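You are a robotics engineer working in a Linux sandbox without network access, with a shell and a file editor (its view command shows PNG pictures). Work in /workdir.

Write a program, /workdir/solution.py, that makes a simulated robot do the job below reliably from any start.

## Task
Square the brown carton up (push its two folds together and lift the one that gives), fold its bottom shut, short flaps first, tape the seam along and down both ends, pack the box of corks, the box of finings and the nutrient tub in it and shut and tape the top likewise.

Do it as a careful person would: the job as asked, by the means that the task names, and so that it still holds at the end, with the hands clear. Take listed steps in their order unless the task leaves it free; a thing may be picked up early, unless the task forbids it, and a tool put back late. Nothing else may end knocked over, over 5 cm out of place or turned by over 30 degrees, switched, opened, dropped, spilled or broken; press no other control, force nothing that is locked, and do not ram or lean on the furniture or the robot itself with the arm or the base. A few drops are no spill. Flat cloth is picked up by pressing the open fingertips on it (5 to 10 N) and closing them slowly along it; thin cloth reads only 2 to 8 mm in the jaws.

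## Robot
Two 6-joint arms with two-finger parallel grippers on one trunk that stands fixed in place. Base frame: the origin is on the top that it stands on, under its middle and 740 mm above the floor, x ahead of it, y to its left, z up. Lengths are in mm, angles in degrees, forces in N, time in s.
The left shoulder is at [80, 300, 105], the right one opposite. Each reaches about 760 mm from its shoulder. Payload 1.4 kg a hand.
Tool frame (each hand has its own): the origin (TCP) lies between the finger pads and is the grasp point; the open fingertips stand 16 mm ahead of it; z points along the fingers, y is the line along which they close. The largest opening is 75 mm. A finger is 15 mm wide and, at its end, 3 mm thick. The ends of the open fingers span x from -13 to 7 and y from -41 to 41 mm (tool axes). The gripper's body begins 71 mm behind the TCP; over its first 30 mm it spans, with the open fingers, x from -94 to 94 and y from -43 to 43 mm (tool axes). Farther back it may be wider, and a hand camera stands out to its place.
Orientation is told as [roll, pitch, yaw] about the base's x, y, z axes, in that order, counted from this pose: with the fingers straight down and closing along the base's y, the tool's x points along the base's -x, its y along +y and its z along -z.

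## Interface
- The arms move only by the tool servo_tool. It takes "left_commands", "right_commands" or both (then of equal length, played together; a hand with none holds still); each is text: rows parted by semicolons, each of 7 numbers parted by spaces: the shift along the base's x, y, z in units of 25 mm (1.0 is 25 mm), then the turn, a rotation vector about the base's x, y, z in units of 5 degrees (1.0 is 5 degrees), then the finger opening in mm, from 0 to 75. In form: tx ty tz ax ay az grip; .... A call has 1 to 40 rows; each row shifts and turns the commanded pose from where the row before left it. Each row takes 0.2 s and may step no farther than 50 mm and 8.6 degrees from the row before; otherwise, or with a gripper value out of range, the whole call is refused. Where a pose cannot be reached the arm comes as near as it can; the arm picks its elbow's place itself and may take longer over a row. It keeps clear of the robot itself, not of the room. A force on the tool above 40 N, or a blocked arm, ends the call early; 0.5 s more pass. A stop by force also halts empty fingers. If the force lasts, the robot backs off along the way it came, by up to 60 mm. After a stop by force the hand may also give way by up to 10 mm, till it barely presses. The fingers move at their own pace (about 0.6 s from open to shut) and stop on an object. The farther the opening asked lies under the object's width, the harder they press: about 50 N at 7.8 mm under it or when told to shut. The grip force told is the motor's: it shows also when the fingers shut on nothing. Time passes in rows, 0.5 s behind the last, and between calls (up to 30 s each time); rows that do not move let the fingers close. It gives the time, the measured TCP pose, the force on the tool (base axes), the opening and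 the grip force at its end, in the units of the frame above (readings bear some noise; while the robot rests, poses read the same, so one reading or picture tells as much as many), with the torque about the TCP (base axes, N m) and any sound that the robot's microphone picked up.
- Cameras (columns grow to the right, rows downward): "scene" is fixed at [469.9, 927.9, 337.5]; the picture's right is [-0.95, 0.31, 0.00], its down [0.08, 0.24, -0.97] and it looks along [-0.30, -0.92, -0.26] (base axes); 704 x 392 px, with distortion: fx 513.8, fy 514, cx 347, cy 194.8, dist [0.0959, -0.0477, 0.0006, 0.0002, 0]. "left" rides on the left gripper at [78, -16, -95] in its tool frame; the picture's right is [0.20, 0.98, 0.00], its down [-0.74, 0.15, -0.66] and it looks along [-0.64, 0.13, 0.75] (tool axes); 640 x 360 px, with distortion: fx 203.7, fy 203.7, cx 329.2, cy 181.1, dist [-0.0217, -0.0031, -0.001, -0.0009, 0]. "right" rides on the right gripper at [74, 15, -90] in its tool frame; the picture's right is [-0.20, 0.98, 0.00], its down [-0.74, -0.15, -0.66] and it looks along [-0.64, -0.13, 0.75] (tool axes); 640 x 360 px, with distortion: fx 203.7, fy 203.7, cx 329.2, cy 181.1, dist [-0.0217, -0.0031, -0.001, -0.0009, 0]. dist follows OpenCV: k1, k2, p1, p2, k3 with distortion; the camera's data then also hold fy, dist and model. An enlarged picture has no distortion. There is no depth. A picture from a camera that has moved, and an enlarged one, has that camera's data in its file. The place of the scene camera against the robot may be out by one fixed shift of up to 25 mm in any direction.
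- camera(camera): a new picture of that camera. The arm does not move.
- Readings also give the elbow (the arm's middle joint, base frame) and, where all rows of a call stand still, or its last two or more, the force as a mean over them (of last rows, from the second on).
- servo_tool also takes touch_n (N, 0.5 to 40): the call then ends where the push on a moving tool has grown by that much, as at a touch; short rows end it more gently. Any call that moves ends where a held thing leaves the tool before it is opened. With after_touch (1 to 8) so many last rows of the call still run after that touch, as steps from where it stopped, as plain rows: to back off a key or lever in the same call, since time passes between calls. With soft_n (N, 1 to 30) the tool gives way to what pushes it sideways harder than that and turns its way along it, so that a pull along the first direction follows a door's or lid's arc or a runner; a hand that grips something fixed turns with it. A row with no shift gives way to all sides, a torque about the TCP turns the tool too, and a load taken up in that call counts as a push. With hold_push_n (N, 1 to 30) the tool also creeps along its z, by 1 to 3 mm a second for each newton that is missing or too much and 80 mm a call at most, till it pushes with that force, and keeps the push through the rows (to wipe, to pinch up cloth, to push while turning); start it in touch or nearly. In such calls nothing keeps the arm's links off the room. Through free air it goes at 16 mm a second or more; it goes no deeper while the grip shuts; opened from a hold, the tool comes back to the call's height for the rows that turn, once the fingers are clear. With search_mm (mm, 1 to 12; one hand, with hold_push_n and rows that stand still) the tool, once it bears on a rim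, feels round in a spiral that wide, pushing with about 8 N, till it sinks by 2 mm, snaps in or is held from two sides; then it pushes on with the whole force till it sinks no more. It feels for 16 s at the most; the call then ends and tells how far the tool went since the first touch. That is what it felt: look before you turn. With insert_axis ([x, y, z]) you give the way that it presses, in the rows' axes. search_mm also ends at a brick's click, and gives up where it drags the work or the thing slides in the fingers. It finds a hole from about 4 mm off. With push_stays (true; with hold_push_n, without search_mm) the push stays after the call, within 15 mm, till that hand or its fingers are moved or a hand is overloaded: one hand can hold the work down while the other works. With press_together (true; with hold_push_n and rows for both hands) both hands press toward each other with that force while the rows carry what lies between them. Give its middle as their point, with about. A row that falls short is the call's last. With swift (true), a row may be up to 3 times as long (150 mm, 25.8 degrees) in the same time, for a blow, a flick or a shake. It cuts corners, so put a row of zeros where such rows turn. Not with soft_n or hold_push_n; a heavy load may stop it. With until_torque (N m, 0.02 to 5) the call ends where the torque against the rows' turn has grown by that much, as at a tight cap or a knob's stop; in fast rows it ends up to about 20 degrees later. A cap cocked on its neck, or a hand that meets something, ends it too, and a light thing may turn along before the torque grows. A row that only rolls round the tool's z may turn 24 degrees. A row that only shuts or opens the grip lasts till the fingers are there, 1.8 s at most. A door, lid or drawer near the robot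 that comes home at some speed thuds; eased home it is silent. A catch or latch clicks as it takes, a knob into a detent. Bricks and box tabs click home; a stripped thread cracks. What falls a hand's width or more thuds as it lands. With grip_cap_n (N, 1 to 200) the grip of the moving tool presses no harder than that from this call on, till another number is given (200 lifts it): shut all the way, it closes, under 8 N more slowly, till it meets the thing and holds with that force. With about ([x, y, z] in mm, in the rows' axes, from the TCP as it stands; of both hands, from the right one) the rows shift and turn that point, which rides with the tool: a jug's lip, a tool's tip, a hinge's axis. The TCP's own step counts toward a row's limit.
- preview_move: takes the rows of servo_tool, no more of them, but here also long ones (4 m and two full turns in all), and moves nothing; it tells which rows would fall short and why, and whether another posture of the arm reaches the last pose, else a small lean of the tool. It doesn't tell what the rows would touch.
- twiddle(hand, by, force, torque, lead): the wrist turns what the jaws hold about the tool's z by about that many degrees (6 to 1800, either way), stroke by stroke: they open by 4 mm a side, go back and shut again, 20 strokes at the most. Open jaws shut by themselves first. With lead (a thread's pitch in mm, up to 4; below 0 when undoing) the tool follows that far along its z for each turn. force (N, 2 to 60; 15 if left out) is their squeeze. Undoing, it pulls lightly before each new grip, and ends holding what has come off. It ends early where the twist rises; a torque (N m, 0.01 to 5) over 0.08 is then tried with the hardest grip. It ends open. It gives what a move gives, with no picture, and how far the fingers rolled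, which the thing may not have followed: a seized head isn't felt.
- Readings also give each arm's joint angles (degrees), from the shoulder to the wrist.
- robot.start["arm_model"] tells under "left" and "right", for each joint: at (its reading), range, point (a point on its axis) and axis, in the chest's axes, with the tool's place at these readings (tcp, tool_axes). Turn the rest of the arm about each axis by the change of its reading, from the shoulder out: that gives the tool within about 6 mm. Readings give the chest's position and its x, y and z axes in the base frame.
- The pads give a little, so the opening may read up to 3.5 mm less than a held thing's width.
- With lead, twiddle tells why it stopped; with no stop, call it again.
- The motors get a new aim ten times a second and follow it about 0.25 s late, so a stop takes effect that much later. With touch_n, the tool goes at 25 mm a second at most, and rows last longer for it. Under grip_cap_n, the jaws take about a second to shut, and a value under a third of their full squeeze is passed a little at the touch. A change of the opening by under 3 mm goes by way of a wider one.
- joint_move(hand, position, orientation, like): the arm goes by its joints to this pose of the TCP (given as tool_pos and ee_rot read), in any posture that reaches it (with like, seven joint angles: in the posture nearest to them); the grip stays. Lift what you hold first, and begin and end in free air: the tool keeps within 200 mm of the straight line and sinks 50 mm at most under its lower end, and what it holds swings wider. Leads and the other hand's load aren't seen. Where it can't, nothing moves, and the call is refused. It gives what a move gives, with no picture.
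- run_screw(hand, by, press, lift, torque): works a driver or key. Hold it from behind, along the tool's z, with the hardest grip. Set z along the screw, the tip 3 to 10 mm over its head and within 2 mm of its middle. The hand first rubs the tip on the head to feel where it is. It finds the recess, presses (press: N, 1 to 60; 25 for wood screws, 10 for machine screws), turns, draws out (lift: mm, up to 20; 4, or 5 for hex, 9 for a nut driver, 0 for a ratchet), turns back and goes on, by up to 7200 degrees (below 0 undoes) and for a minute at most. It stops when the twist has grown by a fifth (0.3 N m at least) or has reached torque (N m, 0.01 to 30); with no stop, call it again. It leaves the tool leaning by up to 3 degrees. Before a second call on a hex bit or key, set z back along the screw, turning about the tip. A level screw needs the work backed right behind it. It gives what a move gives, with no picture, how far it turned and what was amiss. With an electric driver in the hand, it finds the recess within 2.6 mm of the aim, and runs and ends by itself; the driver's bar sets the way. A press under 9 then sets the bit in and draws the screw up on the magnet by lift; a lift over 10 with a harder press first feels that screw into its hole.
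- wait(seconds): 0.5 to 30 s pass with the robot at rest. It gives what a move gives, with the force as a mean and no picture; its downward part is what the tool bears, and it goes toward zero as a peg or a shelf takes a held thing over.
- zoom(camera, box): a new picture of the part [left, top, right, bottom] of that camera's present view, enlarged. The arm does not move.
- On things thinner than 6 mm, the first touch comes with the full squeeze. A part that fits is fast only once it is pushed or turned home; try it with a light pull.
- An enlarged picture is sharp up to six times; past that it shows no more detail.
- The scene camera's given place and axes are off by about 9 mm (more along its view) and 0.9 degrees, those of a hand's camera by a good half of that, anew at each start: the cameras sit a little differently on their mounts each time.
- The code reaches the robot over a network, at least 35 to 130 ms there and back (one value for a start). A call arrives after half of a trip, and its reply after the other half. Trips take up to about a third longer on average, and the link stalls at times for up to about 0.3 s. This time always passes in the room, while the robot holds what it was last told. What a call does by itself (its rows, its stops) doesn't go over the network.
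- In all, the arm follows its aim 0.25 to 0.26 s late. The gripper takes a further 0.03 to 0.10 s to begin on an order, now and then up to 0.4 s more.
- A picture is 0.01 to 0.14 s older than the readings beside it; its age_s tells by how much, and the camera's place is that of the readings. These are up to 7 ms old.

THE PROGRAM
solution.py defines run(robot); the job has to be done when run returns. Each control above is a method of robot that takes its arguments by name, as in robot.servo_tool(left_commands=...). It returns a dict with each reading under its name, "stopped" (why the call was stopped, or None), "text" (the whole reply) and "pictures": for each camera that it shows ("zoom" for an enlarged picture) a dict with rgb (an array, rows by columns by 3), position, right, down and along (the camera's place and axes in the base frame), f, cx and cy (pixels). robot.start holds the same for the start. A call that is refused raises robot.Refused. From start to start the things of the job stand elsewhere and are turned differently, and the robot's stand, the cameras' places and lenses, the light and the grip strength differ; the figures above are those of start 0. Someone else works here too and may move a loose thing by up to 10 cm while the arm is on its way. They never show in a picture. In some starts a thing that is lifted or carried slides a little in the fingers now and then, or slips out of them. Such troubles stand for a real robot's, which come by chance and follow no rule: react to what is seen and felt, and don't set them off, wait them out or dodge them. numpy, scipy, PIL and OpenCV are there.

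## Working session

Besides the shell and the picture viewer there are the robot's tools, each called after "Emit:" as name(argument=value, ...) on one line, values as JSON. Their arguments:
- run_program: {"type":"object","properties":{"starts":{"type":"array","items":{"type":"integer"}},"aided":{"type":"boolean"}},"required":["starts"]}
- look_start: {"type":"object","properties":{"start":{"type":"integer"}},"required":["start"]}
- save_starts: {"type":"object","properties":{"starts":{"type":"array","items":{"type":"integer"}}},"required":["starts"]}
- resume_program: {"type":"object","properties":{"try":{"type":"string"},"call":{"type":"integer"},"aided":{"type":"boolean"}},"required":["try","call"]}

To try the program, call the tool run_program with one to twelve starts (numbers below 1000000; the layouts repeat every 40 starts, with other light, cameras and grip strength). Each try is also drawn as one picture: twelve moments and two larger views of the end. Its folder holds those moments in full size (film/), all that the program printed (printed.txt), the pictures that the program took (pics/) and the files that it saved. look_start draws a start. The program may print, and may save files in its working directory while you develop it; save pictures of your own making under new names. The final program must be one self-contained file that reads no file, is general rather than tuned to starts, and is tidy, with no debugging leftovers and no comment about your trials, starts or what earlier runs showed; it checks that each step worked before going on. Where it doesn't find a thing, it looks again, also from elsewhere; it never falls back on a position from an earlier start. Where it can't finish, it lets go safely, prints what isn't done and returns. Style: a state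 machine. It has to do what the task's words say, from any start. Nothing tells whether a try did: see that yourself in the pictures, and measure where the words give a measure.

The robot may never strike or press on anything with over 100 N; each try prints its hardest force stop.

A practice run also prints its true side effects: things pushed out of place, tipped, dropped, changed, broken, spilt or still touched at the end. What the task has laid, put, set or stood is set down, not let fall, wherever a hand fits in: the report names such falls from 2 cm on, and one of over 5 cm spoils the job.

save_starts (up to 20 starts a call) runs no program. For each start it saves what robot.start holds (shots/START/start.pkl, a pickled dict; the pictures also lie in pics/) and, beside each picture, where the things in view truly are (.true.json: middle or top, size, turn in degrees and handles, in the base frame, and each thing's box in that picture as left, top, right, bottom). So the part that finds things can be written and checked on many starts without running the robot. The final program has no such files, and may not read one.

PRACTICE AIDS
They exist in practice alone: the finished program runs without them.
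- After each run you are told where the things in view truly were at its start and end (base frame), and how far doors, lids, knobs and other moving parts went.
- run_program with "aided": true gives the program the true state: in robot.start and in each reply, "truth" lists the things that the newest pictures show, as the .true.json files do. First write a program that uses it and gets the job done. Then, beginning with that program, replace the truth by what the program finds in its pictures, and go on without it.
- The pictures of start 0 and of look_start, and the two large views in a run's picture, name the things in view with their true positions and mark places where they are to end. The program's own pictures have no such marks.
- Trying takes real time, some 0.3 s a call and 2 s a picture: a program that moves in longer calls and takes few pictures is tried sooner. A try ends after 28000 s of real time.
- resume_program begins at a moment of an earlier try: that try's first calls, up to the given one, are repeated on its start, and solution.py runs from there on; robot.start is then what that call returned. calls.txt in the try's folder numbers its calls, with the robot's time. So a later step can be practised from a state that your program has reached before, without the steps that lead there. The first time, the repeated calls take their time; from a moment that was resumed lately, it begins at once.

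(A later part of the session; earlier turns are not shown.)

```bash
cd /workdir && cat p/1_geometry.py p/2_arms.py
```

```text
"""Erects a flat carton, tapes its bottom, packs three things into it and tapes its top.

Lengths are in mm, angles in degrees and forces in N, all in the robot's base frame.
"""
import itertools
from collections import namedtuple

import cv2
import numpy as np
from scipy.spatial.transform import Rotation

# --------------------------------------------------------------------------------------------
# Geometry
# --------------------------------------------------------------------------------------------

norm = np.linalg.norm


class Trouble(Exception):
    """A step did not go as planned."""


def vec(*values):
    return np.array(values, float)


def unit(v):
    return v / norm(v, axis=-1, keepdims=True)


def cos(angle):
    return np.cos(np.radians(angle))


def sin(angle):
    return np.sin(np.radians(angle))


def wrap(angle, period=360):
    return (angle + period / 2) % period - period / 2


def bearing(v):
    return np.degrees(np.arctan2(v[1], v[0]))


def rot(turn):
    """Matrix of a rotation vector."""
    return Rotation.from_rotvec(np.radians(turn)).as_matrix()


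def turn_of(R):
    """Rotation vector of a matrix."""
    return np.degrees(Rotation.from_matrix(R).as_rotvec())


def rot_x(a):
    return vec((1, 0, 0), (0, cos(a), -sin(a)), (0, sin(a), cos(a)))


def rot_y(a):
    return vec((cos(a), 0, sin(a)), (0, 1, 0), (-sin(a), 0, cos(a)))


def rot_z(a):
    return vec((cos(a), -sin(a), 0), (sin(a), cos(a), 0), (0, 0, 1))


ZERO = vec(0, 0, 0)
UP = vec(0, 0, 1)
TOOL_AHEAD = rot_y(90)
FINGERTIP = vec(0, 0, 15)

# A goal for a hand: TCP, tool axes, finger opening and the force that the hand is to exert.
# A place, axes or opening of None stay as they are.
Goal = namedtuple('Goal', 'p R grip force', defaults=(None, None, None, ZERO))


def tool(heading, pitch, roll=0):
    """Tool axes with the fingers along a heading, pitched down and rolled about themselves."""
    return rot_z(heading) @ rot_y(pitch) @ rot_x(roll) @ TOOL_AHEAD


def tip(p, R, grip=None, force=ZERO):
    """The goal that puts the fingertips at p."""
    return Goal(p - R @ FINGERTIP, R, grip, force)


class Frame:
    """A level frame. Calling it turns its coordinates into those of the base."""

    def __init__(self, origin, yaw):
        self.origin, self.yaw, self.R = vec(*origin), yaw, rot_z(yaw)

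    def __call__(self, x, y, z):
        return self.origin + self.R @ vec(x, y, z)

    def along(self, x, y, z):
        return self.R @ vec(x, y, z)

    def local(self, points):
        return (points - self.origin) @ self.R

    def toward(self, other, share):
        return Frame(self.origin + (other.origin - self.origin) * share,
                     self.yaw + wrap(other.yaw - self.yaw) * share)

    def near(self, other, distance, angle):
        return (norm((other.origin - self.origin)[:2]) < distance
                and abs(wrap(other.yaw - self.yaw)) < angle)


class Box(namedtuple('Box', 'centre size R')):
    """A cuboid, for the shape of a thing or for room that the arms keep out of."""

    def distance(self, points):
        d = np.abs((points - self.centre) @ self.R) - self.size / 2
        return norm(np.maximum(d, 0), axis=-1) + np.minimum(d.max(-1), 0)

    def points(self, count=2):
        grid = vec(*itertools.product(np.linspace(-.5, .5, count), repeat=3))
        return self.centre + grid * self.size @ self.R.T


# --------------------------------------------------------------------------------------------
# The arms
# --------------------------------------------------------------------------------------------

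JOINT_MIN = vec(-148, -88, -75, -88, -88, -118)
JOINT_MAX = vec(148, 118, 85, 88, 88, 118)
STIFFNESS = vec(80, 80, 80, 10, 10, 10)        # N m per radian
FLEX = vec(0, .04, .07, .15, .2, 0)            # unread give, degrees per N m
PLAY = vec(0, .04, .03, .05, .18, 0)           # unread backlash, degrees
FRICTION = vec(.4, .22, .28, .65, 1.1, 1.1)    # lag behind the command, degrees
LOAD_FRICTION = vec(.11, .11, .11, .3, .3, .3)  # further lag, degrees per N m
SAG = vec(0, 0, .22, 0, 0, 0)
LEVER = vec(7, 7, 6, 5.8, 5.8, 5.8)            # rough travel of the hand, mm per degree
CAMERA_MOUNT = {'left': (vec(78, -16, -95.5), rot([-34.38, -28.08, 74.67])),
                'right': (vec(78, 16, -95), rot([-29.48, -36.15, 96.78]))}
PAD = vec(0, 0, 12)

# The errors of one arm's model, as they lie in one vector.
OFFSETS, CAMERA_SHIFT, CAMERA_TURN = slice(0, 6), slice(6, 9), slice(9, 12)
BASE_SHIFT, MORE_FLEX, MORE_PLAY, ERRORS = slice(12, 15), slice(15, 21), slice(21, 27), 27

BOARD_TOP = 12
FURNITURE = [Box(vec(0, 0, BOARD_TOP - 500), vec(4000, 4000, 1000), np.eye(3)),
             Box(vec(-650, 0, 0), vec(1000, 4000, 4000), np.eye(3)),
             Box(vec(0, 0, 20), vec(96, 96, 40), np.eye(3)),
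             Box(vec(0, 0, 50), vec(70, 70, 100), np.eye(3)),
             Box(vec(-15, 0, 400), vec(70, 44, 1000), np.eye(3))]


class Arm:
    """Kinematics of one soft arm, and what it has been told so far."""

    def __init__(self, name, reading):
        self.name = name
        self.side = 1 if name == 'left' else -1
        self.shoulder = vec(60, 300 * self.side, 105)
        self.errors = np.zeros(ERRORS)
        self.grip = 75
        self.let_go()
        self.read(reading)
        self.restart()

    def let_go(self):
        self.contact = PAD          # where the hand's force acts, in the tool frame
        self.mass, self.mass_centre = 0, ZERO
        self.held = []              # balls that cover what the hand carries

    def read(self, reading):
        q = reading[self.name + '_joint angles']
        self.measured = vec(-self.side * q[0], q[1], q[3] - 90, q[4],
                            self.side * (q[5] - 90), -self.side * q[6])
        self.width = reading[self.name + '_gripper_width']

    def restart(self):
        """Takes the place where the arm rests for the place where it is meant to be."""
        self.q = self.measured
        self.p, self.R = self.pose()
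        self.aim = self.chain(self.q)[:2]
        self.force = ZERO
        self.drift = np.zeros(6)    # the way that each joint has moved last

    def chain(self, q):
        """TCP, tool axes, and a point and an axis of each joint, by the nominal model."""
        p, R, points, axes = self.shoulder, np.eye(3), [], []
        links = ((0, 0, 0), (20, 0, 0), (0, 0, 264), (245, 0, 60), (74, 0, 0), (0, 0, 0))
        for angle, link, axis in zip(q, links, (2, 1, 1, 1, 2, 0)):
            p = p + R @ link
            R = R @ (rot_x, rot_y, rot_z)[axis](angle)
            points.append(p)
            axes.append(R[:, axis])
        return p + R @ (166.3, 0, -44), R @ TOOL_AHEAD, np.array(points), np.array(axes)

    def inverse(self, p, R):
        wrist = p - R @ (44, 0, 166.3) - self.shoulder
        swing = bearing(wrist)
        M = rot_z(-swing) @ R
        pitch = np.arctan2(-M[2, 2], M[0, 2])
        out = np.hypot(wrist[0], wrist[1]) - 20 - 74 * np.cos(pitch)
        up = wrist[2] + 74 * np.sin(pitch)
        upper, fore = 264, np.hypot(245, 60)
        bend = np.arccos(np.clip((out**2 + up**2 - upper**2 - fore**2) / (2 * upper * fore), -1, 1))
        lift = np.arctan2(out, up) - np.arctan2(fore * np.sin(bend), upper + fore * np.cos(bend))
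        elbow = bend - np.arctan2(245, 60)
        return np.r_[swing, np.degrees([lift, elbow, pitch - lift - elbow,
                                        np.arcsin(np.clip(M[1, 2], -1, 1)),
                                        np.arctan2(M[1, 0], M[1, 1])])]

    def weight_torque(self, q):
        """Torque on each joint that bears the arm's own weight, N m."""
        _, R, P, axes = self.chain(q)
        centres = vec((P[1] + P[2]) / 2, (P[2] + P[3]) / 2, .25 * P[3] + .75 * P[4] + 45 * axes[4],
                      P[4] + 5 * R[:, 2], P[4] + 75 * R[:, 2])
        beyond = np.arange(1, 6) >= np.arange(6)[:, None]
        moment = np.einsum('jm,jmk->jk', beyond * vec(1.47, .98, .47, .4, .75), centres - P[:, None])
        return .00981 * (moment[:, 0] * axes[:, 1] - moment[:, 1] * axes[:, 0])

    def unread(self, q, errors):
        """How far the joints truly stand from their readings."""
        torque = self.weight_torque(q)
        return (errors[OFFSETS] + (FLEX + errors[MORE_FLEX]) * torque
                + (PLAY + errors[MORE_PLAY]) * np.tanh(torque / .1))

    def pose(self, q=None, errors=None):
        """True TCP and tool axes at some joint readings, by default the present ones."""
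        q = self.measured if q is None else q
        errors = self.errors if errors is None else errors
        p, R = self.chain(q + self.unread(q, errors))[:2]
        return p + errors[BASE_SHIFT], R

    def where(self, point=FINGERTIP):
        p, R = self.pose()
        return p + R @ point

    def mount(self, errors=None):
        errors = self.errors if errors is None else errors
        p, R = CAMERA_MOUNT[self.name]
        return p + errors[CAMERA_SHIFT], rot(errors[CAMERA_TURN]) @ R

    def camera_pose(self, q=None, errors=None):
        (p, R), (place, axes) = self.pose(q, errors), self.mount(errors)
        return p + R @ place, R @ axes

    def joints_for(self, p, R):
        """Joint readings for a true pose, and their least distance from a limit."""
        q = self.inverse(p - self.errors[BASE_SHIFT], R)
        q = q - self.unread(q, self.errors)
        return q, min((q - JOINT_MIN).min(), (JOINT_MAX - q).min())

    def leaning(self, place, R, point=ZERO, grip=None, force=ZERO):
        """The goal with a point of the tool at a place, leant outward as far as reach demands."""
        axis = unit(np.cross(place - self.shoulder, UP))
        for angle in range(0, 60, 2):
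            leant = rot(angle * axis) @ R
            if self.joints_for(place - leant @ point, leant)[1] > 6:
                break
        return Goal(place - leant @ point, leant, grip, force)

    def aim_for(self, q, force):
        """The pose to command so that the soft joints get to q and exert a force there."""
        self.drift = np.clip(self.drift + (q - self.q) / .25, -1, 1)
        self.q = q
        p, R, points, axes = self.chain(q)

        def torque_of(point, push):
            return (np.cross(p + R @ point - points, push) * axes).sum(1) / 1000

        # The robot takes itself for blocked where its command lies too far beyond the hand.
        pushing = torque_of(self.contact, force)
        give = norm(self.chain(q + np.degrees(pushing / STIFFNESS))[0] - p)
        pushing *= 29 / max(29, give - 5 * norm(force))
        torque = pushing + torque_of(self.mass_centre, 9.81 * self.mass * UP)
        lag = FRICTION + LOAD_FRICTION * np.abs(self.weight_torque(q) - torque)
        q = q + np.degrees(torque / STIFFNESS) + FLEX * torque + self.drift * lag - SAG
        return self.chain(np.clip(q, JOINT_MIN + .5, JOINT_MAX - .5))[:2]

    def balls(self, Q):
        """Centres (postures x balls x 3) and radii of balls that cover the arm and its load."""
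        Q = np.atleast_2d(Q) + self.errors[OFFSETS]
        centres, radii = [], []

        def turn(joint, axis):
            return rot(np.outer(Q[:, joint], np.eye(3)[axis]))

        def cover(balls):
            balls = vec(*balls)
            centres.append(p[:, None] + np.einsum('nij,kj->nki', R, balls[:, :3]))
            radii.append(balls[:, 3])

        R = turn(0, 2)
        p, R = self.shoulder + self.errors[BASE_SHIFT] + R @ (20, 0, 0), R @ turn(1, 1)
        cover([(0, 0, z, 38) for z in (110, 160, 210, 264)])
        p, R = p + R @ (0, 0, 264), R @ turn(2, 1)
        cover([(x, 0, 60, 36) for x in (45, 95, 145, 195, 245)])
        p, R = p + R @ (245, 0, 60), R @ turn(3, 1)
        cover([(74, 0, 60, 42), (35, 0, 35, 35)])
        p, R = p + R @ (74, 0, 0), R @ turn(4, 2) @ turn(5, 0)
        cover([(x, 0, 0, 34) for x in (-10, 30, 65)])
        p, R = p + R @ (166.3, 0, -44), R @ TOOL_AHEAD
        jaw, slide, stalk = self.grip / 2, 25 + .375 * self.grip, -16 * self.side
        finger = ((0, jaw, 10, 6), (-4, jaw + 2, -3, 7), (-16, jaw + 2, -6, 7), (-4, jaw + 5, -17, 10),
                  (-26, jaw + 5, -18, 10), (-10, jaw + 10, -35, 17), (-40, jaw + 10, -35, 17),
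                  (-75, jaw + 12, -50, 18), (-10, slide, -62, 20), (-45, slide, -62, 20),
                  (-76, slide, -62, 20))
        cover([(x, side * y, z, r) for side in (1, -1) for x, y, z, r in finger]
              + [(-10, 0, -65, 20), (-76, 0, -65, 20), (88, stalk, -105, 19),
                 (55, stalk, -108, 10), (25, stalk, -108, 10)] + self.held)
        return np.concatenate(centres, 1), np.concatenate(radii)


class Body:
    """Moves both arms: along given ways, with forces, or round what is in the room."""

    def __init__(self, robot):
        self.robot = robot
        self.left, self.right = self.arms = Arm('left', robot.start), Arm('right', robot.start)
        self.obstacles = {}
        self.heard = ''

    def other(self, arm):
        return self.right if arm is self.left else self.left

    def call(self, control, **arguments):
        try:
            reply = getattr(self.robot, control)(**arguments)
        except self.robot.Refused as refusal:
            raise Trouble(f'{control} was refused: {refusal}') from refusal
        if 'left_tool_pos' in reply:
            for arm in self.arms:
                arm.read(reply)
        self.heard = ' '.join(line for line in reply['text'].split('\n') if 'heard' in line)
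        return reply

    def wait(self, seconds):
        self.call('wait', seconds=seconds)

    def play(self, paths, hold=0, **options):
        """Runs the arms through lists of (joints, opening, force), one row for each."""
        count = max(len(path) for path in paths.values()) + hold
        rows = {arm: [] for arm in paths}
        for i in range(count):
            steps = {}
            for arm, path in paths.items():
                q, grip, force = path[min(i, len(path) - 1)]
                (p0, R0), (p, R) = arm.aim, arm.aim_for(q, force)
                steps[arm] = (p - p0) / 25, turn_of(R @ R0.T) / 5, grip
                arm.aim = p, R
            parts = 1 + int(max(max(norm(s) / 1.95, norm(t) / 1.7) for s, t, _ in steps.values()))
            for arm, (shift, turn, grip) in steps.items():
                row = ' '.join(f'{v:.5f}' for v in (*shift / parts, *turn / parts, grip))
                rows[arm] += [row] * parts
        for i in range(0, max(map(len, rows.values())), 40):
            commands = {arm.name + '_commands': ';'.join(rows[arm][i:i + 40]) for arm in paths}
            reply = self.call('servo_tool', **commands, **options)
            if reply['stopped'] or 'out of reach' in reply['text']:
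                for arm in self.arms:
                    arm.restart()
                raise Trouble(f"a move ended early ({reply['stopped'] or 'out of reach'})")

    def go(self, left=None, right=None, step=25, turn_step=6, **options):
        """Takes each hand straight through its goal or list of goals, both in time together."""
        ways = {arm: way if isinstance(way, list) else [way]
                for arm, way in zip(self.arms, (left, right)) if way is not None}
        paths = {arm: [] for arm in ways}
        last = {arm: Goal(arm.p, arm.R, arm.grip, arm.force) for arm in ways}
        for k in range(max(map(len, ways.values()))):
            legs, count = {}, 1
            for arm, way in ways.items():
                a = last[arm]
                b = last[arm] = Goal(*(old if new is None else new
                                       for old, new in zip(a, way[min(k, len(way) - 1)])))
                legs[arm] = a, b, turn_of(b.R @ a.R.T)
                count = max(count, norm(b.p - a.p) / step, norm(legs[arm][2]) / turn_step,
                            norm(b.force - a.force) / 3)
            for arm, (a, b, turn) in legs.items():
                for t in np.linspace(0, 1, int(count + 1.999))[1:]:
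                    q, margin = arm.joints_for(a.p + (b.p - a.p) * t, rot(turn * t) @ a.R)
                    if margin < -10:
                        raise Trouble(f'the {arm.name} hand cannot reach {b.p.round()}')
                    paths[arm].append((q, b.grip, a.force + (b.force - a.force) * t))
        for arm, goal in last.items():
            arm.p, arm.R, arm.grip, arm.force = goal
        self.play(paths, **options)

    def go_both(self, pairs, **options):
        self.go([left for left, _ in pairs], [right for _, right in pairs], **options)

    def go_one(self, arm, way, **options):
        self.go(**{arm.name: way}, **options)

    def clearance(self, arm, Q, ignore=(), table=True):
        """For each posture, the least gap between the arm and anything else."""
        X, radii = arm.balls(Q)
        Z, other_radii = self.other(arm).balls(self.other(arm).q)
        boxes = FURNITURE[0 if table else 1:] + [
            box for name, box in self.obstacles.items() if name not in ignore]
        gap = np.min([box.distance(X) for box in boxes], 0)
        gap = np.minimum(gap, (norm(X[:, :, None] - Z[0], axis=-1) - other_radii).min(-1) - 15)
        hand, upper_arm = X[:, 11:], X[:, None, :4]
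        mounting = Box(arm.shoulder + arm.errors[BASE_SHIFT] + (5, 0, -45), vec(110, 90, 170), np.eye(3))
        own = np.minimum(mounting.distance(hand), norm(hand[:, :, None] - upper_arm, axis=-1).min(-1) - 38)
        gap[:, 11:] = np.minimum(gap[:, 11:], own + 5)
        return (gap - radii).min(1)

    def route(self, arm, end):
        """Postures between which the joints can run straight without meeting anything."""
        start = arm.q
        at_start, at_end = self.clearance(arm, [start, end]) - 3

        def span(a, b):
            return norm((a - b) * LEVER, axis=-1)

        def free(a, b):
            Q = np.linspace(a, b, int(span(a, b) / 18) + 2)
            needed = np.minimum(at_start + .1 * span(Q, start), at_end + .1 * span(Q, end))
            return (self.clearance(arm, Q) > np.minimum(22, needed)).all()

        if free(start, end):
            return [start, end]
        chance = np.random.default_rng(0)
        stops = (start + (end - start) * chance.uniform(0, 1, (400, 1)).round(1)
                 + chance.normal(0, 1, (400, 6)) * chance.uniform(3, 35, (400, 1)))
        stops = np.clip(stops, (-100, -50, -65, -80, -75, -110), (100, 99, 77, 80, 75, 110))
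        stops = stops[self.clearance(arm, stops) > 22]
        firsts, lasts = [], []
        for stop in stops[np.argsort(span(stops, start) + span(stops, end))][:150]:
            is_first, is_last = free(start, stop), free(stop, end)
            if is_first and is_last:
                return [start, stop, end]
            firsts += [stop] * int(is_first)
            lasts += [stop] * int(is_last)
            for a, b in ([(stop, b) for b in lasts[:6] if is_first]
                         + [(a, stop) for a in firsts[:6] if is_last]):
                if free(a, b):
                    return [start, a, b, end]
        raise Trouble(f'there is no free way for the {arm.name} arm')

    def move(self, arm, goal, speed=1):
        """Takes a hand through free air to a goal, round whatever is in its way."""
        end, margin = arm.joints_for(goal.p, goal.R)
        if margin < -5:
            raise Trouble(f'the {arm.name} hand cannot reach {goal.p.round()}')
        arm.grip = arm.grip if goal.grip is None else goal.grip
        stops, path = self.route(arm, end), []
        for a, b in zip(stops, stops[1:]):
            path += list(np.linspace(a, b, int(norm((b - a) * LEVER) / 45 / speed) + 2)[1:])
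        arm.p, arm.R, arm.force = goal.p, goal.R, ZERO
        self.play({arm: [(q, arm.grip, ZERO) for q in path]})

    def picture(self, arm):
        return View(self.call('camera', camera=arm.name)['pictures'][arm.name], arm, self.other(arm))

    def face(self, arm, eye, target):
        """Brings a hand's camera to or near a place, with a target in the free part of its view."""
        arm.grip = arm.grip if arm.held else 75
        place, axes = arm.mount()
        for spread in (20, 50, 100):
            options = []
            for shift, aside, roll in itertools.product(
                    np.random.default_rng(0).normal(0, spread, (12, 3)), (0, -15, 15), range(0, 360, 15)):
                sight = unit(target - eye - shift)
                R = (tool(bearing(sight), -np.degrees(np.arcsin(sight[2])), roll)
                     @ rot_y(aside) @ rot_x(-12) @ axes.T)
                goal = Goal(eye + shift - R @ place, R)
                q, margin = arm.joints_for(goal.p, R)
                if margin > 5 and abs(q[4]) < 75:
                    options.append((norm(shift) + abs(aside) + .06 * norm((q - arm.q) * LEVER), q, goal))
            for _, q, goal in sorted(options, key=lambda option: option[0]):
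                if self.clearance(arm, q)[0] > 25:
                    return self.move(arm, goal)
        raise Trouble(f'the {arm.name} camera cannot be brought to {eye.round()}')

    def look(self, arm, eye, target):
        self.face(arm, eye, target)
        self.wait(.5)
        return self.picture(arm)
```

```bash
cd /workdir && cat p/3_cameras.py p/4_sight.py
```

```text
# --------------------------------------------------------------------------------------------
# The hand cameras, and the calibration of the arms from their pictures
# --------------------------------------------------------------------------------------------

OPEN_TIPS = vec((5, -38.5, 13.8), (5, 38.5, 13.8))


class View:
    """A picture of a hand camera, with the place that it was taken from."""

    def __init__(self, picture, arm, other):
        self.rgb = np.ascontiguousarray(picture['rgb'], np.uint8)
        self.focal = vec(picture['f'], picture.get('fy', picture['f']))
        self.middle = vec(picture['cx'], picture['cy'])
        self.distortion = vec(*picture.get('dist', np.zeros(5)))
        self.hand, self.q, self.opening = arm.name, arm.measured, arm.width
        self.other_arm = other.balls(other.measured)
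        self.place(arm)

    def place(self, arm):
        """Works out where the camera was, and which pixels show the robot itself."""
        self.eye, self.R = arm.camera_pose(self.q)
        place, axes = arm.mount()
        robot = np.zeros(self.rgb.shape[:2], np.uint8)
        jaw, slide = self.opening / 2, 45 + .375 * self.opening
        finger = vec(*[(x, jaw + y, z) for x, thick, z in (
            (7, 3, 15), (-7, 3, 15), (7, 24, -36), (-55, 24, -33), (7, 24, -52), (-55, 24, -52))
            for y in (0, thick)])
        palm = Box(vec(-55, 0, -64), vec(76, 2 * slide, 28), np.eye(3)).points(4)
        for part in (finger, finger * (1, -1, 1), palm):
            outline = self.lens((part - place) @ axes).astype(np.int32)
            cv2.fillConvexPoly(robot, cv2.convexHull(outline), 1)
        centres, radii = self.other_arm
        around = unit(Box(ZERO, vec(1, 1, 1), np.eye(3)).points(4))
        for centre, radius in zip(centres[0], radii):
            ball = (centre + radius * around - self.eye) @ self.R
            if unit(ball)[:, 2].min() > .3:
                cv2.fillConvexPoly(robot, cv2.convexHull(self.lens(ball).astype(np.int32)), 1)
        self.clear = cv2.dilate(robot, np.ones((9, 9), np.uint8)) == 0

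    def lens(self, points):
        """Pixels of points in the camera's own frame."""
        depth = np.maximum(points[..., 2], 1e-3)
        x, y = points[..., 0] / depth, points[..., 1] / depth
        k1, k2, p1, p2, k3 = self.distortion
        r = np.minimum(x * x + y * y, 4)
        scale = 1 + r * (k1 + r * (k2 + r * k3)) + np.clip(2 * p1 * y + 2 * p2 * x, -.1, .1)
        return np.stack([x * scale + p2 * r, y * scale + p1 * r], -1) * self.focal + self.middle

    def project(self, points):
        return self.lens((points - self.eye) @ self.R)

    def rays(self, pixels):
        """Directions of pixels in the camera's own frame."""
        K = vec((self.focal[0], 0, self.middle[0]), (0, self.focal[1], self.middle[1]), (0, 0, 1))
        flat = cv2.undistortPointsIter(np.array(pixels, float).reshape(-1, 1, 2), K, self.distortion,
                                       None, None, (cv2.TERM_CRITERIA_COUNT, 20, 0)).reshape(-1, 2)
        return unit(np.c_[flat, np.ones(len(flat))])


def tip_pixels(arm, view, errors):
    place, axes = arm.mount(errors)
    return view.lens((OPEN_TIPS - place) @ axes)


def find_tips(arm, views):
    """Pixels of the two open fingertips: the top of what stays dark in all pictures."""
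    steady = np.percentile([view.rgb[..., 0] for view in views], 75, axis=0).astype(np.float32)
    tips = []
    for u, v in tip_pixels(arm, views[0], np.zeros(ERRORS)).astype(int):
        patch = cv2.resize(steady[v - 35:v + 40, u - 40:u + 40], None, fx=4, fy=4,
                           interpolation=cv2.INTER_CUBIC)
        dark = patch < np.percentile(patch, (3, 60)).mean()
        _, labels, stats, _ = cv2.connectedComponentsWithStats(dark.astype(np.uint8))
        rows, columns = np.nonzero(labels == 1 + stats[1:, cv2.CC_STAT_AREA].argmax())
        top = vec(columns[rows < rows.min() + 8].mean(), rows.min())
        tips.append((u - 40, v - 35) + (top + .5) / 4 - .5)
    return np.array(tips)


def off_plane(u, v, baseline):
    """By how much, in radians, two rays fail to lie in one plane with their baseline."""
    return (np.cross(u, v) * baseline).sum(1) / np.sqrt(
        (np.cross(baseline, u)**2).sum(1) + (np.cross(baseline, v)**2).sum(1))


def match_features(views):
    """Rows of (view, other view, ray in the one, ray in the other) for spots seen in both."""
    sift = cv2.SIFT_create(1500, contrastThreshold=.015, enable_precise_upscale=True)
    features, matches = {}, []
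    for i, view in enumerate(views):
        mask = cv2.erode(view.clear.astype(np.uint8), np.ones((21, 21), np.uint8))
        spots, looks = sift.detectAndCompute(cv2.cvtColor(view.rgb, cv2.COLOR_RGB2GRAY), mask)
        if len(spots) > 2:
            features[i] = view.rays([s.pt for s in spots]), np.sqrt(looks / looks.sum(1, keepdims=True))
    for i, j in itertools.combinations(features, 2):
        unlike = np.sqrt(np.maximum(0, 2 - 2 * features[i][1] @ features[j][1].T))
        nearest = unlike.argmin(1)
        best, second = np.partition(unlike, 1, axis=1)[:, :2].T
        sure = (best < np.minimum(.4, .75 * second)) & (unlike.argmin(0)[nearest] == np.arange(len(best)))
        here, there = features[i][0][sure], features[j][0][nearest[sure]]
        u, v, baseline = here @ views[i].R.T, there @ views[j].R.T, unit(views[j].eye - views[i].eye)
        likely = (np.abs(off_plane(u, v, baseline)) < .2) & (u @ baseline > v @ baseline - .15)
        matches.append(np.c_[np.full((len(u), 2), (i, j)), here, there][likely])
    return np.vstack(matches)


def calibrate(arms, views):
    """Fits the errors of both arms' models so that all pictures agree. Tells if they do."""
    spread = np.r_[.5, .4, .5, 3, 3, 4, 4, 4, 4, .4, .4, .3, 30, 30, 30,
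                   1e-4, .02, .05, .1, .15, 1e-4, 1e-4, .03, .03, .05, .08, 1e-4]
    owner = np.array([int(view.hand == arms[1].name) for view in views])
    own_views = [[view for view in views if view.hand == arm.name] for arm in arms]
    tips = [find_tips(arm, seen) for arm, seen in zip(arms, own_views)]
    matches = match_features(views)
    first, second = matches[:, :2].astype(int).T
    nudges = np.eye(ERRORS) * 1e-3

    def prior(k, errors):
        """The errors are small, the tips are where they are seen, and at home the TCP reads true."""
        arm = arms[k]
        home = vec(-8 * arm.side, 22, -10, 78, 0, 0)
        return np.r_[errors / spread, 2 * (tip_pixels(arm, own_views[k][0], errors) - tips[k]).ravel(),
                     (arm.pose(home, errors)[0] - arm.chain(home)[0] - (2, 0, -1)) / (3, 3, 1.5)]

    errors = np.zeros((2, ERRORS))
    for tolerance in (.06, .03, .015, .008, .004, .003, .002, .002):
        poses = [arms[k].camera_pose(view.q, errors[k]) for k, view in zip(owner, views)]
        eyes, axes = map(np.array, zip(*poses))
        pose_slope = np.zeros((len(views), 6, 2, ERRORS))
        for (i, k), (n, nudge) in itertools.product(enumerate(owner), enumerate(nudges)):
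            p, R = arms[k].camera_pose(views[i].q, errors[k] + nudge)
            pose_slope[i, :, k, n] = np.r_[p - eyes[i], np.radians(turn_of(R @ axes[i].T))] / 1e-3
        u = np.einsum('nij,nj->ni', axes[first], matches[:, 2:5])
        v = np.einsum('nij,nj->ni', axes[second], matches[:, 5:8])
        baseline = eyes[second] - eyes[first]
        miss = off_plane(u, v, baseline)
        slope = np.zeros((len(miss), len(views), 6))
        rows = np.arange(len(miss))
        for n, d in enumerate(np.eye(3) * 1e-5):
            slope[rows, second, n] = (off_plane(u, v, baseline + d) - miss) / 1e-5
            slope[rows, first, n] = -slope[rows, second, n]
            slope[rows, first, n + 3] = (off_plane(u + np.cross(d, u), v, baseline) - miss) / 1e-5
            slope[rows, second, n + 3] = (off_plane(u, v + np.cross(d, v), baseline) - miss) / 1e-5
        slope = slope.reshape(len(miss), -1) @ pose_slope.reshape(-1, 2 * ERRORS)
        stiffness, pull = np.zeros((2, ERRORS, 2, ERRORS)), np.zeros((2, ERRORS))
        for k in (0, 1):
            doubt = prior(k, errors[k])
            J = np.array([prior(k, errors[k] + nudge) - doubt for nudge in nudges]) / 1e-3
            stiffness[k, :, k], pull[k] = J @ J.T, J @ doubt
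        change = np.zeros(2 * ERRORS)
        for _ in range(5):
            weight = (min(2.5 * tolerance, .02) * (1 + ((miss + slope @ change) / tolerance)**2))**-2
            change = -np.linalg.solve(slope.T * weight @ slope + stiffness.reshape(2 * ERRORS, -1),
                                      slope.T @ (weight * miss) + pull.ravel())
        errors = errors + change.reshape(2, ERRORS)
    for arm, fitted, seen in zip(arms, errors, own_views):
        arm.errors = fitted
        arm.p, arm.R = arm.pose(arm.q)
        for view in seen:
            view.place(arm)
    agreeing = np.bincount(owner[first] + owner[second], np.abs(miss) < .004, 3)
    return agreeing.min() > 100


LENGTH, WIDTH, HEIGHT, FLAP = 220, 150, 101, 75
STILTS_RIM, UPRIGHT_RIM, FLOOR = 189, 114.8, 19.5
CORKS, FININGS, TUB = 'box of corks', 'box of finings', 'nutrient tub'
ITEMS = {CORKS: vec(92, 48, 50), FININGS: vec(75, 36, 55), TUB: vec(50, 50, 64)}
FOLDING = (0, 10, 20, 30, 40, 50, 60, 75, 88)
class Sight: pass
```

```bash
cd /workdir && sed -n 1,330p p/5_job.py
```

```text
# --------------------------------------------------------------------------------------------
# The job
# --------------------------------------------------------------------------------------------

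SURVEY_POSTURES = {
    'left': [(40, -5, 10, 70, -25, -60), (48, -29, 24, 58, -56, -103), (55, 5, 0, 75, -45, -100),
             (13, -19, 6, 81, -50, -108), (2, -35, 38, 53, -40, -96), (-7, -34, 38, 69, -45, -93),
             (-6, -21, 13, 85, -44, -87), (0, 6, 3, 65, -49, -105), (-40, 4, -4, 72, -26, -107),
             (-36, -2, 11, 51, -18, -101), (-35, -6, 26, 36, -62, -72), (-21, -4, 5, 83, -46, -22),
             (-69, 27, -28, 78, 58, 80), (-55, 8, 10, 70, 53, 106), (-67, -26, 14, 82, 26, 106),
             (-19, -18, 8, 68, 41, 107), (15, -10, 15, 70, 35, 95)],
    'right': [(-20, 0, 10, 60, 15, 30), (-30, 0, 5, 78, 42, 90), (-11, -7, 17, 74, 39, 85),
              (11, -31, 30, 64, 36, 92), (9, -2, 22, 39, 60, 85), (20, -5, 5, 52, 29, 111),
              (19, 40, -53, 80, 69, 87), (28, 10, 4, 67, 39, 81), (28, -11, 11, 77, 45, 95),
              (21, -3, 7, 73, 24, 73), (37, 13, -20, 82, 10, 73), (35, -2, -11, 83, 41, 54),
              (50, 19, -16, 80, 24, 24), (42, -21, -2, 80, -4, -81), (65, 9, 8, 65, -51, -98),
              (52, -31, 29, 63, -47, -99)]}
EYES = {'left': (vec(160, 220, 370), vec(370, 250, 330)),
        'right': (vec(150, -150, 360), vec(370, -230, 330))}
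RESTS = {'left': Goal(vec(300, 330, 220), tool(0, 55), 75),
         'right': Goal(vec(300, -300, 220), tool(0, 55), 75)}

# Where the carton is put for each step, so that both hands can reach it.
SQUARING = Frame((335, -28, BOARD_TOP), 24)
CROSSWISE = Frame((325, -8, STILTS_RIM), -75)
LENGTHWISE = Frame((326, 52, STILTS_RIM), 10)
PACKING = Frame((320, 45, UPRIGHT_RIM), 10)

# The work needs the room between these two lines for itself.
WORK_RIGHT, WORK_LEFT = -290, 385

GUN_GRASP = vec(-42, -17, -7)       # in the gun's frame
GUN_ROLLER = vec(140, -48.5, 0)
GUN_BALLS = [(80, -23, -7, 58), (150, 15, -7, 32), (182, 32, -7, 28), (-40, 0, -7, 20), (-95, 0, -7, 20)]
GUN_MASS = .37

# Ways into the carton as (x, y, height, tilt); the last point is where the thing is set down.
# They leave the far end empty, where the short flap has to be bent right over.
BERTHS = {'end': [(-50, -5, 210, 0), (-55, 0, 160, 0), (-70, -5, 125, 0), (-76, -12, 90, 0)],
          'left': [(-15, -5, 200, 15), (-12, 15, 165, 18), (-5, 20, 135, 22), (10, 24, 110, 26),
                   (10, 26, 85, 26), (2, 26, 0, 26)],
          'middle': [(-15, -5, 200, 0), (-12, 0, 150, 0), (12, -8, 115, 0), (14, -12, 80, 0),
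                     (2, -12, 0, 0)],
          'right': [(-15, 0, 200, -8), (-12, -10, 165, -14), (0, -18, 135, -18), (14, -22, 110, -22),
                    (14, -24, 80, -22), (4, -24, 0, -22)]}

Grasp = namedtuple('Grasp', 'merit goal width')


class Roller:
    """Steers the roller of the held tape gun in the frame of the shut carton's top."""

    def __init__(self, body, top):
        self.body, self.arm, self.top = body, body.left, top
        self.trim = ZERO

    def goal(self, place, lean, force=ZERO):
        R = self.top.R @ rot_y(lean) @ tool(-90, 0)
        return Goal(self.top(*place) - R @ self.arm.contact, R, None, self.top.along(*force))

    def where(self):
        return self.top.local(self.arm.where(self.arm.contact))

    def to(self, x, z, lean, push=0, press=0, within=8):
        """Goes to a point of the seam's plane, and makes up for drag where it exerts no force."""
        free = vec(abs(push) < 1.5, 1, press < 1.5)
        for _ in range(6):
            self.body.go(left=self.goal(vec(x, 0, z) + self.trim, lean, vec(push, 0, -press)), step=5)
            miss = (vec(x, 0, z) - self.where()) * free
            self.trim = np.clip(self.trim + .6 * miss, -25, 25)
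            if np.abs(miss).max() < within:
                return self.where()
        raise Trouble('the roller of the tape gun is stuck')


class Job:
    """A state machine: each state is a method that does its step and returns the next state."""

    def __init__(self, robot):
        self.body = Body(robot)
        self.left, self.right = self.body.arms
        self.sight = Sight()
        self.board = None
        self.items = {}
        self.gun = self.gun_home = self.gun_hold = None
        self.carton, self.opening, self.flaps = None, 0, {}
        self.packed = {}
        self.done = []

    def run(self):
        state = self.survey
        while state:
            state = self.enter(state)

    def enter(self, state):
        return state()

    # ---- Knowing where things are ----

    def note_item(self, name, box):
        self.items[name] = self.body.obstacles[name] = box

    def note_gun(self, gun):
        self.gun = gun
        self.body.obstacles['gun'] = Box(gun.origin, vec(308, 126, 58), gun.R)

    def note_lying(self, carton, opening):
        self.carton, self.opening = carton, opening
        shift, height = WIDTH * cos(opening), WIDTH * sin(opening) + 10
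        self.body.obstacles['carton'] = Box(carton(0, shift / 2, height / 2),
                                            vec(252, 228 + abs(shift), height), carton.R)

    def note_erect(self, carton, above_rim=FLAP):
        self.carton = carton
        top = carton.origin[2] + above_rim
        self.body.obstacles['carton'] = Box(vec(*carton.origin[:2], top / 2), vec(228, 158, top), carton.R)

    def inspect(self, target, arms=None):
        """Pictures of the working area from all round."""
        arms, views = arms or self.body.arms, []
        for eye in range(2):
            for arm in arms:
                self.body.face(arm, EYES[arm.name][eye], target)
            self.body.wait(.5)
            views += [self.body.picture(arm) for arm in arms]
        return views

    def survey(self):
        views = []
        for arm in self.body.arms:
            for q in SURVEY_POSTURES[arm.name]:
                self.body.move(arm, Goal(*arm.pose(vec(*q)), 75))
                self.body.wait(.5)
                views.append(self.body.picture(arm))
        if not calibrate(self.body.arms, views):
            raise Trouble('the pictures of the two hands do not agree')
        self.board = self.sight.board(views)
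        for name in ITEMS:
            self.note_item(name, self.sight.item(name, views))
        self.note_gun(self.sight.gun(views))
        self.note_lying(*self.sight.lying(views))
        return self.make_room

    # ---- Handling the three things ----

    def best_grasp(self, name, packing=False):
        """The way to take a thing from above that keeps farthest from its neighbours."""
        arm, box = self.right, self.items[name]
        upright = np.abs(box.R[2]).argmax()
        down = -box.R[:, upright] * np.sign(box.R[2, upright])
        across, along = sorted((k for k in range(3) if k != upright), key=lambda k: box.size[k])
        width, reach = box.size[across], max(0, box.size[along] / 2 - 26)
        round_top = name == TUB and upright == 2
        rise = 6 if name == TUB and not round_top else box.size[upright] / 2 - 5
        level = np.c_[np.cross(box.R[:, across], down), box.R[:, across], down]
        arm.grip = min(75, width + 20)
        grasps = []
        for turn, lean, sway, offset in itertools.product(
                range(0, 360, 15 if round_top else 180),
                (0,) if packing else (0, -12, 12, -24, 24, -34, 34),
                (0,) if packing or round_top else (0, -9, 9),
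                (reach,) if packing else {0, reach, -reach}):
            R = level @ rot_z(turn)
            goal = Goal(box.centre - R @ (offset, 0, rise), R @ rot_y(lean) @ rot_x(sway), arm.grip)
            q, margin = arm.joints_for(goal.p, goal.R)
            if margin > 4:
                gap = self.body.clearance(arm, q, (name,), table=False)[0]
                merit = (min(gap, 14) + .3 * min(margin, 12) - .15 * abs(lean) - .6 * abs(sway)
                         - .1 * abs(offset) - .01 * abs(q[5]))
                grasps.append(Grasp(merit, goal, width))
        return max(grasps, key=lambda grasp: grasp.merit, default=Grasp(-np.inf, None, width))

    def above(self, arm, goal, height=70):
        return arm.leaning(goal.p + height * UP, goal.R, grip=goal.grip)

    def pick(self, name, packing=False):
        """Lifts a thing with the right hand. Returns how it lies in the tool frame."""
        body, arm = self.body, self.right
        for _ in range(4):
            before, grasp = self.items[name], self.best_grasp(name, packing)
            if grasp.goal is None:
                raise Trouble(f'the {name} is out of reach')
            body.move(arm, self.above(arm, grasp.goal._replace(grip=75)))
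            body.wait(.5)
            self.note_item(name, self.sight.item(name, [body.picture(arm)], before))
            if norm(self.items[name].centre - before.centre) < 8:
                break
        else:
            raise Trouble(f'the {name} does not stay where it is')
        box = self.items[name]
        goal = grasp.goal._replace(p=grasp.goal.p + box.centre - before.centre)
        body.go(right=[self.above(arm, goal, 30), goal], step=10, hold=1)
        p, R = arm.pose()
        body.go(right=Goal(grip=0), grip_cap_n=20)
        if abs(arm.width - grasp.width + 1) > 7:
            raise Trouble(f'the {name} is not in the fingers')
        held = Box((box.centre - p) @ R * (1, 0, 1), box.size, goal.R.T @ box.R)
        del body.obstacles[name]
        arm.held = [(*centre, grasp.width / 2 + 6) for centre in
                    held._replace(size=np.maximum(box.size - grasp.width, 0)).points()]
        body.go(right=self.above(arm, goal._replace(grip=0), 85), step=15)
        return held

    def parking_goal(self, name, held):
        """Where to set a held thing down: flat, in a row to the right of the working area."""
        arm = self.right
        axes = arm.R @ held.R
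        upright = np.abs(axes[2]).argmax()
        up = axes[:, upright] * np.sign(axes[2, upright])
        axes = rot(np.degrees(np.cross(up, UP))) @ axes
        long = axes[:, max((k for k in range(3) if k != upright), key=lambda k: held.size[k])]
        others = [box for other, box in self.items.items() if other != name]
        board_end = self.board.points()[:, 1].min()
        for y in np.arange(WORK_RIGHT - 32, min(WORK_RIGHT - 55, board_end - 65), -10):
            for x in range(215, 450, 5):
                options = []
                for turn in range(0, 360, 30 if name == TUB and upright == 2 else 180):
                    box = Box(vec(x, y, held.size[upright] / 2), held.size,
                              rot_z(turn - bearing(long)) @ axes)
                    edge = self.board._replace(size=self.board.size + 900 * UP).distance(box.points(3))
                    if edge.max() < -8:
                        box = box._replace(centre=box.centre + BOARD_TOP * UP)
                    elif edge.min() < 8:
                        continue
                    if min(other.distance(box.points(5)).min() for other in others) < 20:
                        continue
                    R = box.R @ held.R.T
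                    goal = Goal(box.centre - R @ held.centre, R)
                    q, margin = arm.joints_for(goal.p, R)
                    if margin > 6 and self.body.clearance(arm, q, table=False)[0] > 10:
                        options.append((norm(q - arm.q), goal, box))
                if options:
                    return min(options, key=lambda option: option[0])[1:]
        raise Trouble(f'there is no room to set the {name} aside')

    def make_room(self):
        in_the_way = [name for name, box in self.items.items() if box.points()[:, 1].max() > WORK_RIGHT + 12]
        if not in_the_way:
            return self.shift_gun if self.gun.origin[1] < WORK_LEFT else self.check_lying
        body, arm = self.body, self.right
        name = max(in_the_way, key=lambda name: min(8, self.best_grasp(name).merit))
        held = self.pick(name)
        goal, box = self.parking_goal(name, held)
        body.move(arm, self.above(arm, goal, 85))
        body.go(right=[self.above(arm, goal, 20), goal], step=10, hold=1)
        body.go(right=Goal(grip=min(75, arm.width + 16)))
        arm.let_go()
        body.go(right=self.above(arm, goal), step=15)
        self.note_item(name, box)
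        return self.make_room

    # ---- Handling the tape gun ----

    def fetch_gun(self):
        body, arm = self.body, self.left
        for _ in range(4):
            before = self.gun
            body.move(arm, self.above(arm, Goal(before(*GUN_GRASP), tool(before.yaw + 180, 90), 75), 110))
            body.wait(.5)
            self.note_gun(self.sight.gun([body.picture(arm)], before))
            if self.gun.near(before, 12, 6):
                break
        else:
            raise Trouble('the tape gun does not stay where it is')
        goal = Goal(self.gun(*GUN_GRASP), tool(self.gun.yaw + 180, 90), 56)
        body.go(left=[self.above(arm, goal, 40), goal], step=12, hold=1)
        body.go(left=Goal(grip=0))
        if not 16 < arm.width < 28:
            raise Trouble('the tape gun is not in the fingers')
        p, R = arm.pose()
        arm.contact = (self.gun(*GUN_ROLLER) - p) @ R
        arm.contact[1] = GUN_GRASP[1] - GUN_ROLLER[1]
        arm.mass, arm.mass_centre, arm.held = GUN_MASS, vec(50, 0, 0), GUN_BALLS
        del body.obstacles['gun']
        body.go(left=self.above(arm, goal._replace(grip=0), 100), step=15)

    def lay_gun(self, place):
        body, arm = self.body, self.left
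        goal = Goal(place(*GUN_GRASP), tool(place.yaw + 180, 90))
        body.move(arm, self.above(arm, goal, 80))
        body.go(left=goal, step=10, hold=1)
        arm.let_go()
        body.go(left=goal)
        body.go(left=Goal(grip=56))
        body.go(left=self.above(arm, goal, 100))
        self.note_gun(place)

    def shift_gun(self):
        self.fetch_gun()
        self.gun_home = self.gun
        x, _, z = self.gun.origin
        y = min(WORK_LEFT + 20, self.board.points()[:, 1].max() - 38)
        self.lay_gun(Frame((x, y, z), self.gun.yaw))
        return self.check_lying

    # ---- Squaring the carton up ----

    def check_lying(self):
        views = self.inspect(self.body.obstacles['carton'].centre)
        self.note_lying(*self.sight.lying(views, self.carton, self.opening))
        if self.opening > 70:
            return self.stand_up
        return self.square_up if self.carton.near(SQUARING, 16, 5) else self.drag

    def drag(self):
        """Slides the flat carton toward its place under a fingertip of each hand."""
        body, start = self.body, self.carton
        turn = np.clip(wrap(SQUARING.yaw - start.yaw), -50, 50)
        middle, end = Frame(start(0, WIDTH / 2, 0), start.yaw), SQUARING(0, WIDTH / 2, 0)
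        across = rot_z(-start.yaw - turn / 2) @ (0, 1, 0)
        spot = across * min(145, 95 / max(abs(across[0]), .1))

        def place(share, side):
            return middle.toward(Frame(end, start.yaw + turn), share)(*spot * side)

        def hands(share, height=0, press=0, pull=0, extra=(ZERO, ZERO)):
            return [arm.leaning(place(share, arm.side) + more + (9 + height) * UP, tool(-25 * arm.side, 85),
                                FINGERTIP, 0,
                                pull * unit(place(share + .01, arm.side) - place(share, arm.side)) - press * UP)
                    for arm, more in zip(body.arms, extra)]

        for arm, goal in zip(body.arms, hands(0, 50)):
            body.move(arm, goal)
        body.go_both([hands(0), hands(0, 0, 6)], step=15)
        grips = [arm.where() - place(0, arm.side) for arm in body.arms]
        body.go_both([hands(share, 0, 6, 2.5) for share in (.1, .25, .5, .75, 1)], step=14, hold=1)
        lags = [(place(1, arm.side) + grip - arm.where()) * (1, 1, 0) for arm, grip in zip(body.arms, grips)]
        body.go(*hands(1, 0, 6, 2.5, np.clip(lags, -25, 25)), step=8, hold=1)
        rests = [(arm.where() - place(1, arm.side)) * (1, 1, 0) for arm in body.arms]
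        body.go_both([hands(1, height, extra=rests) for height in (0, 15, 70)], step=14)
```

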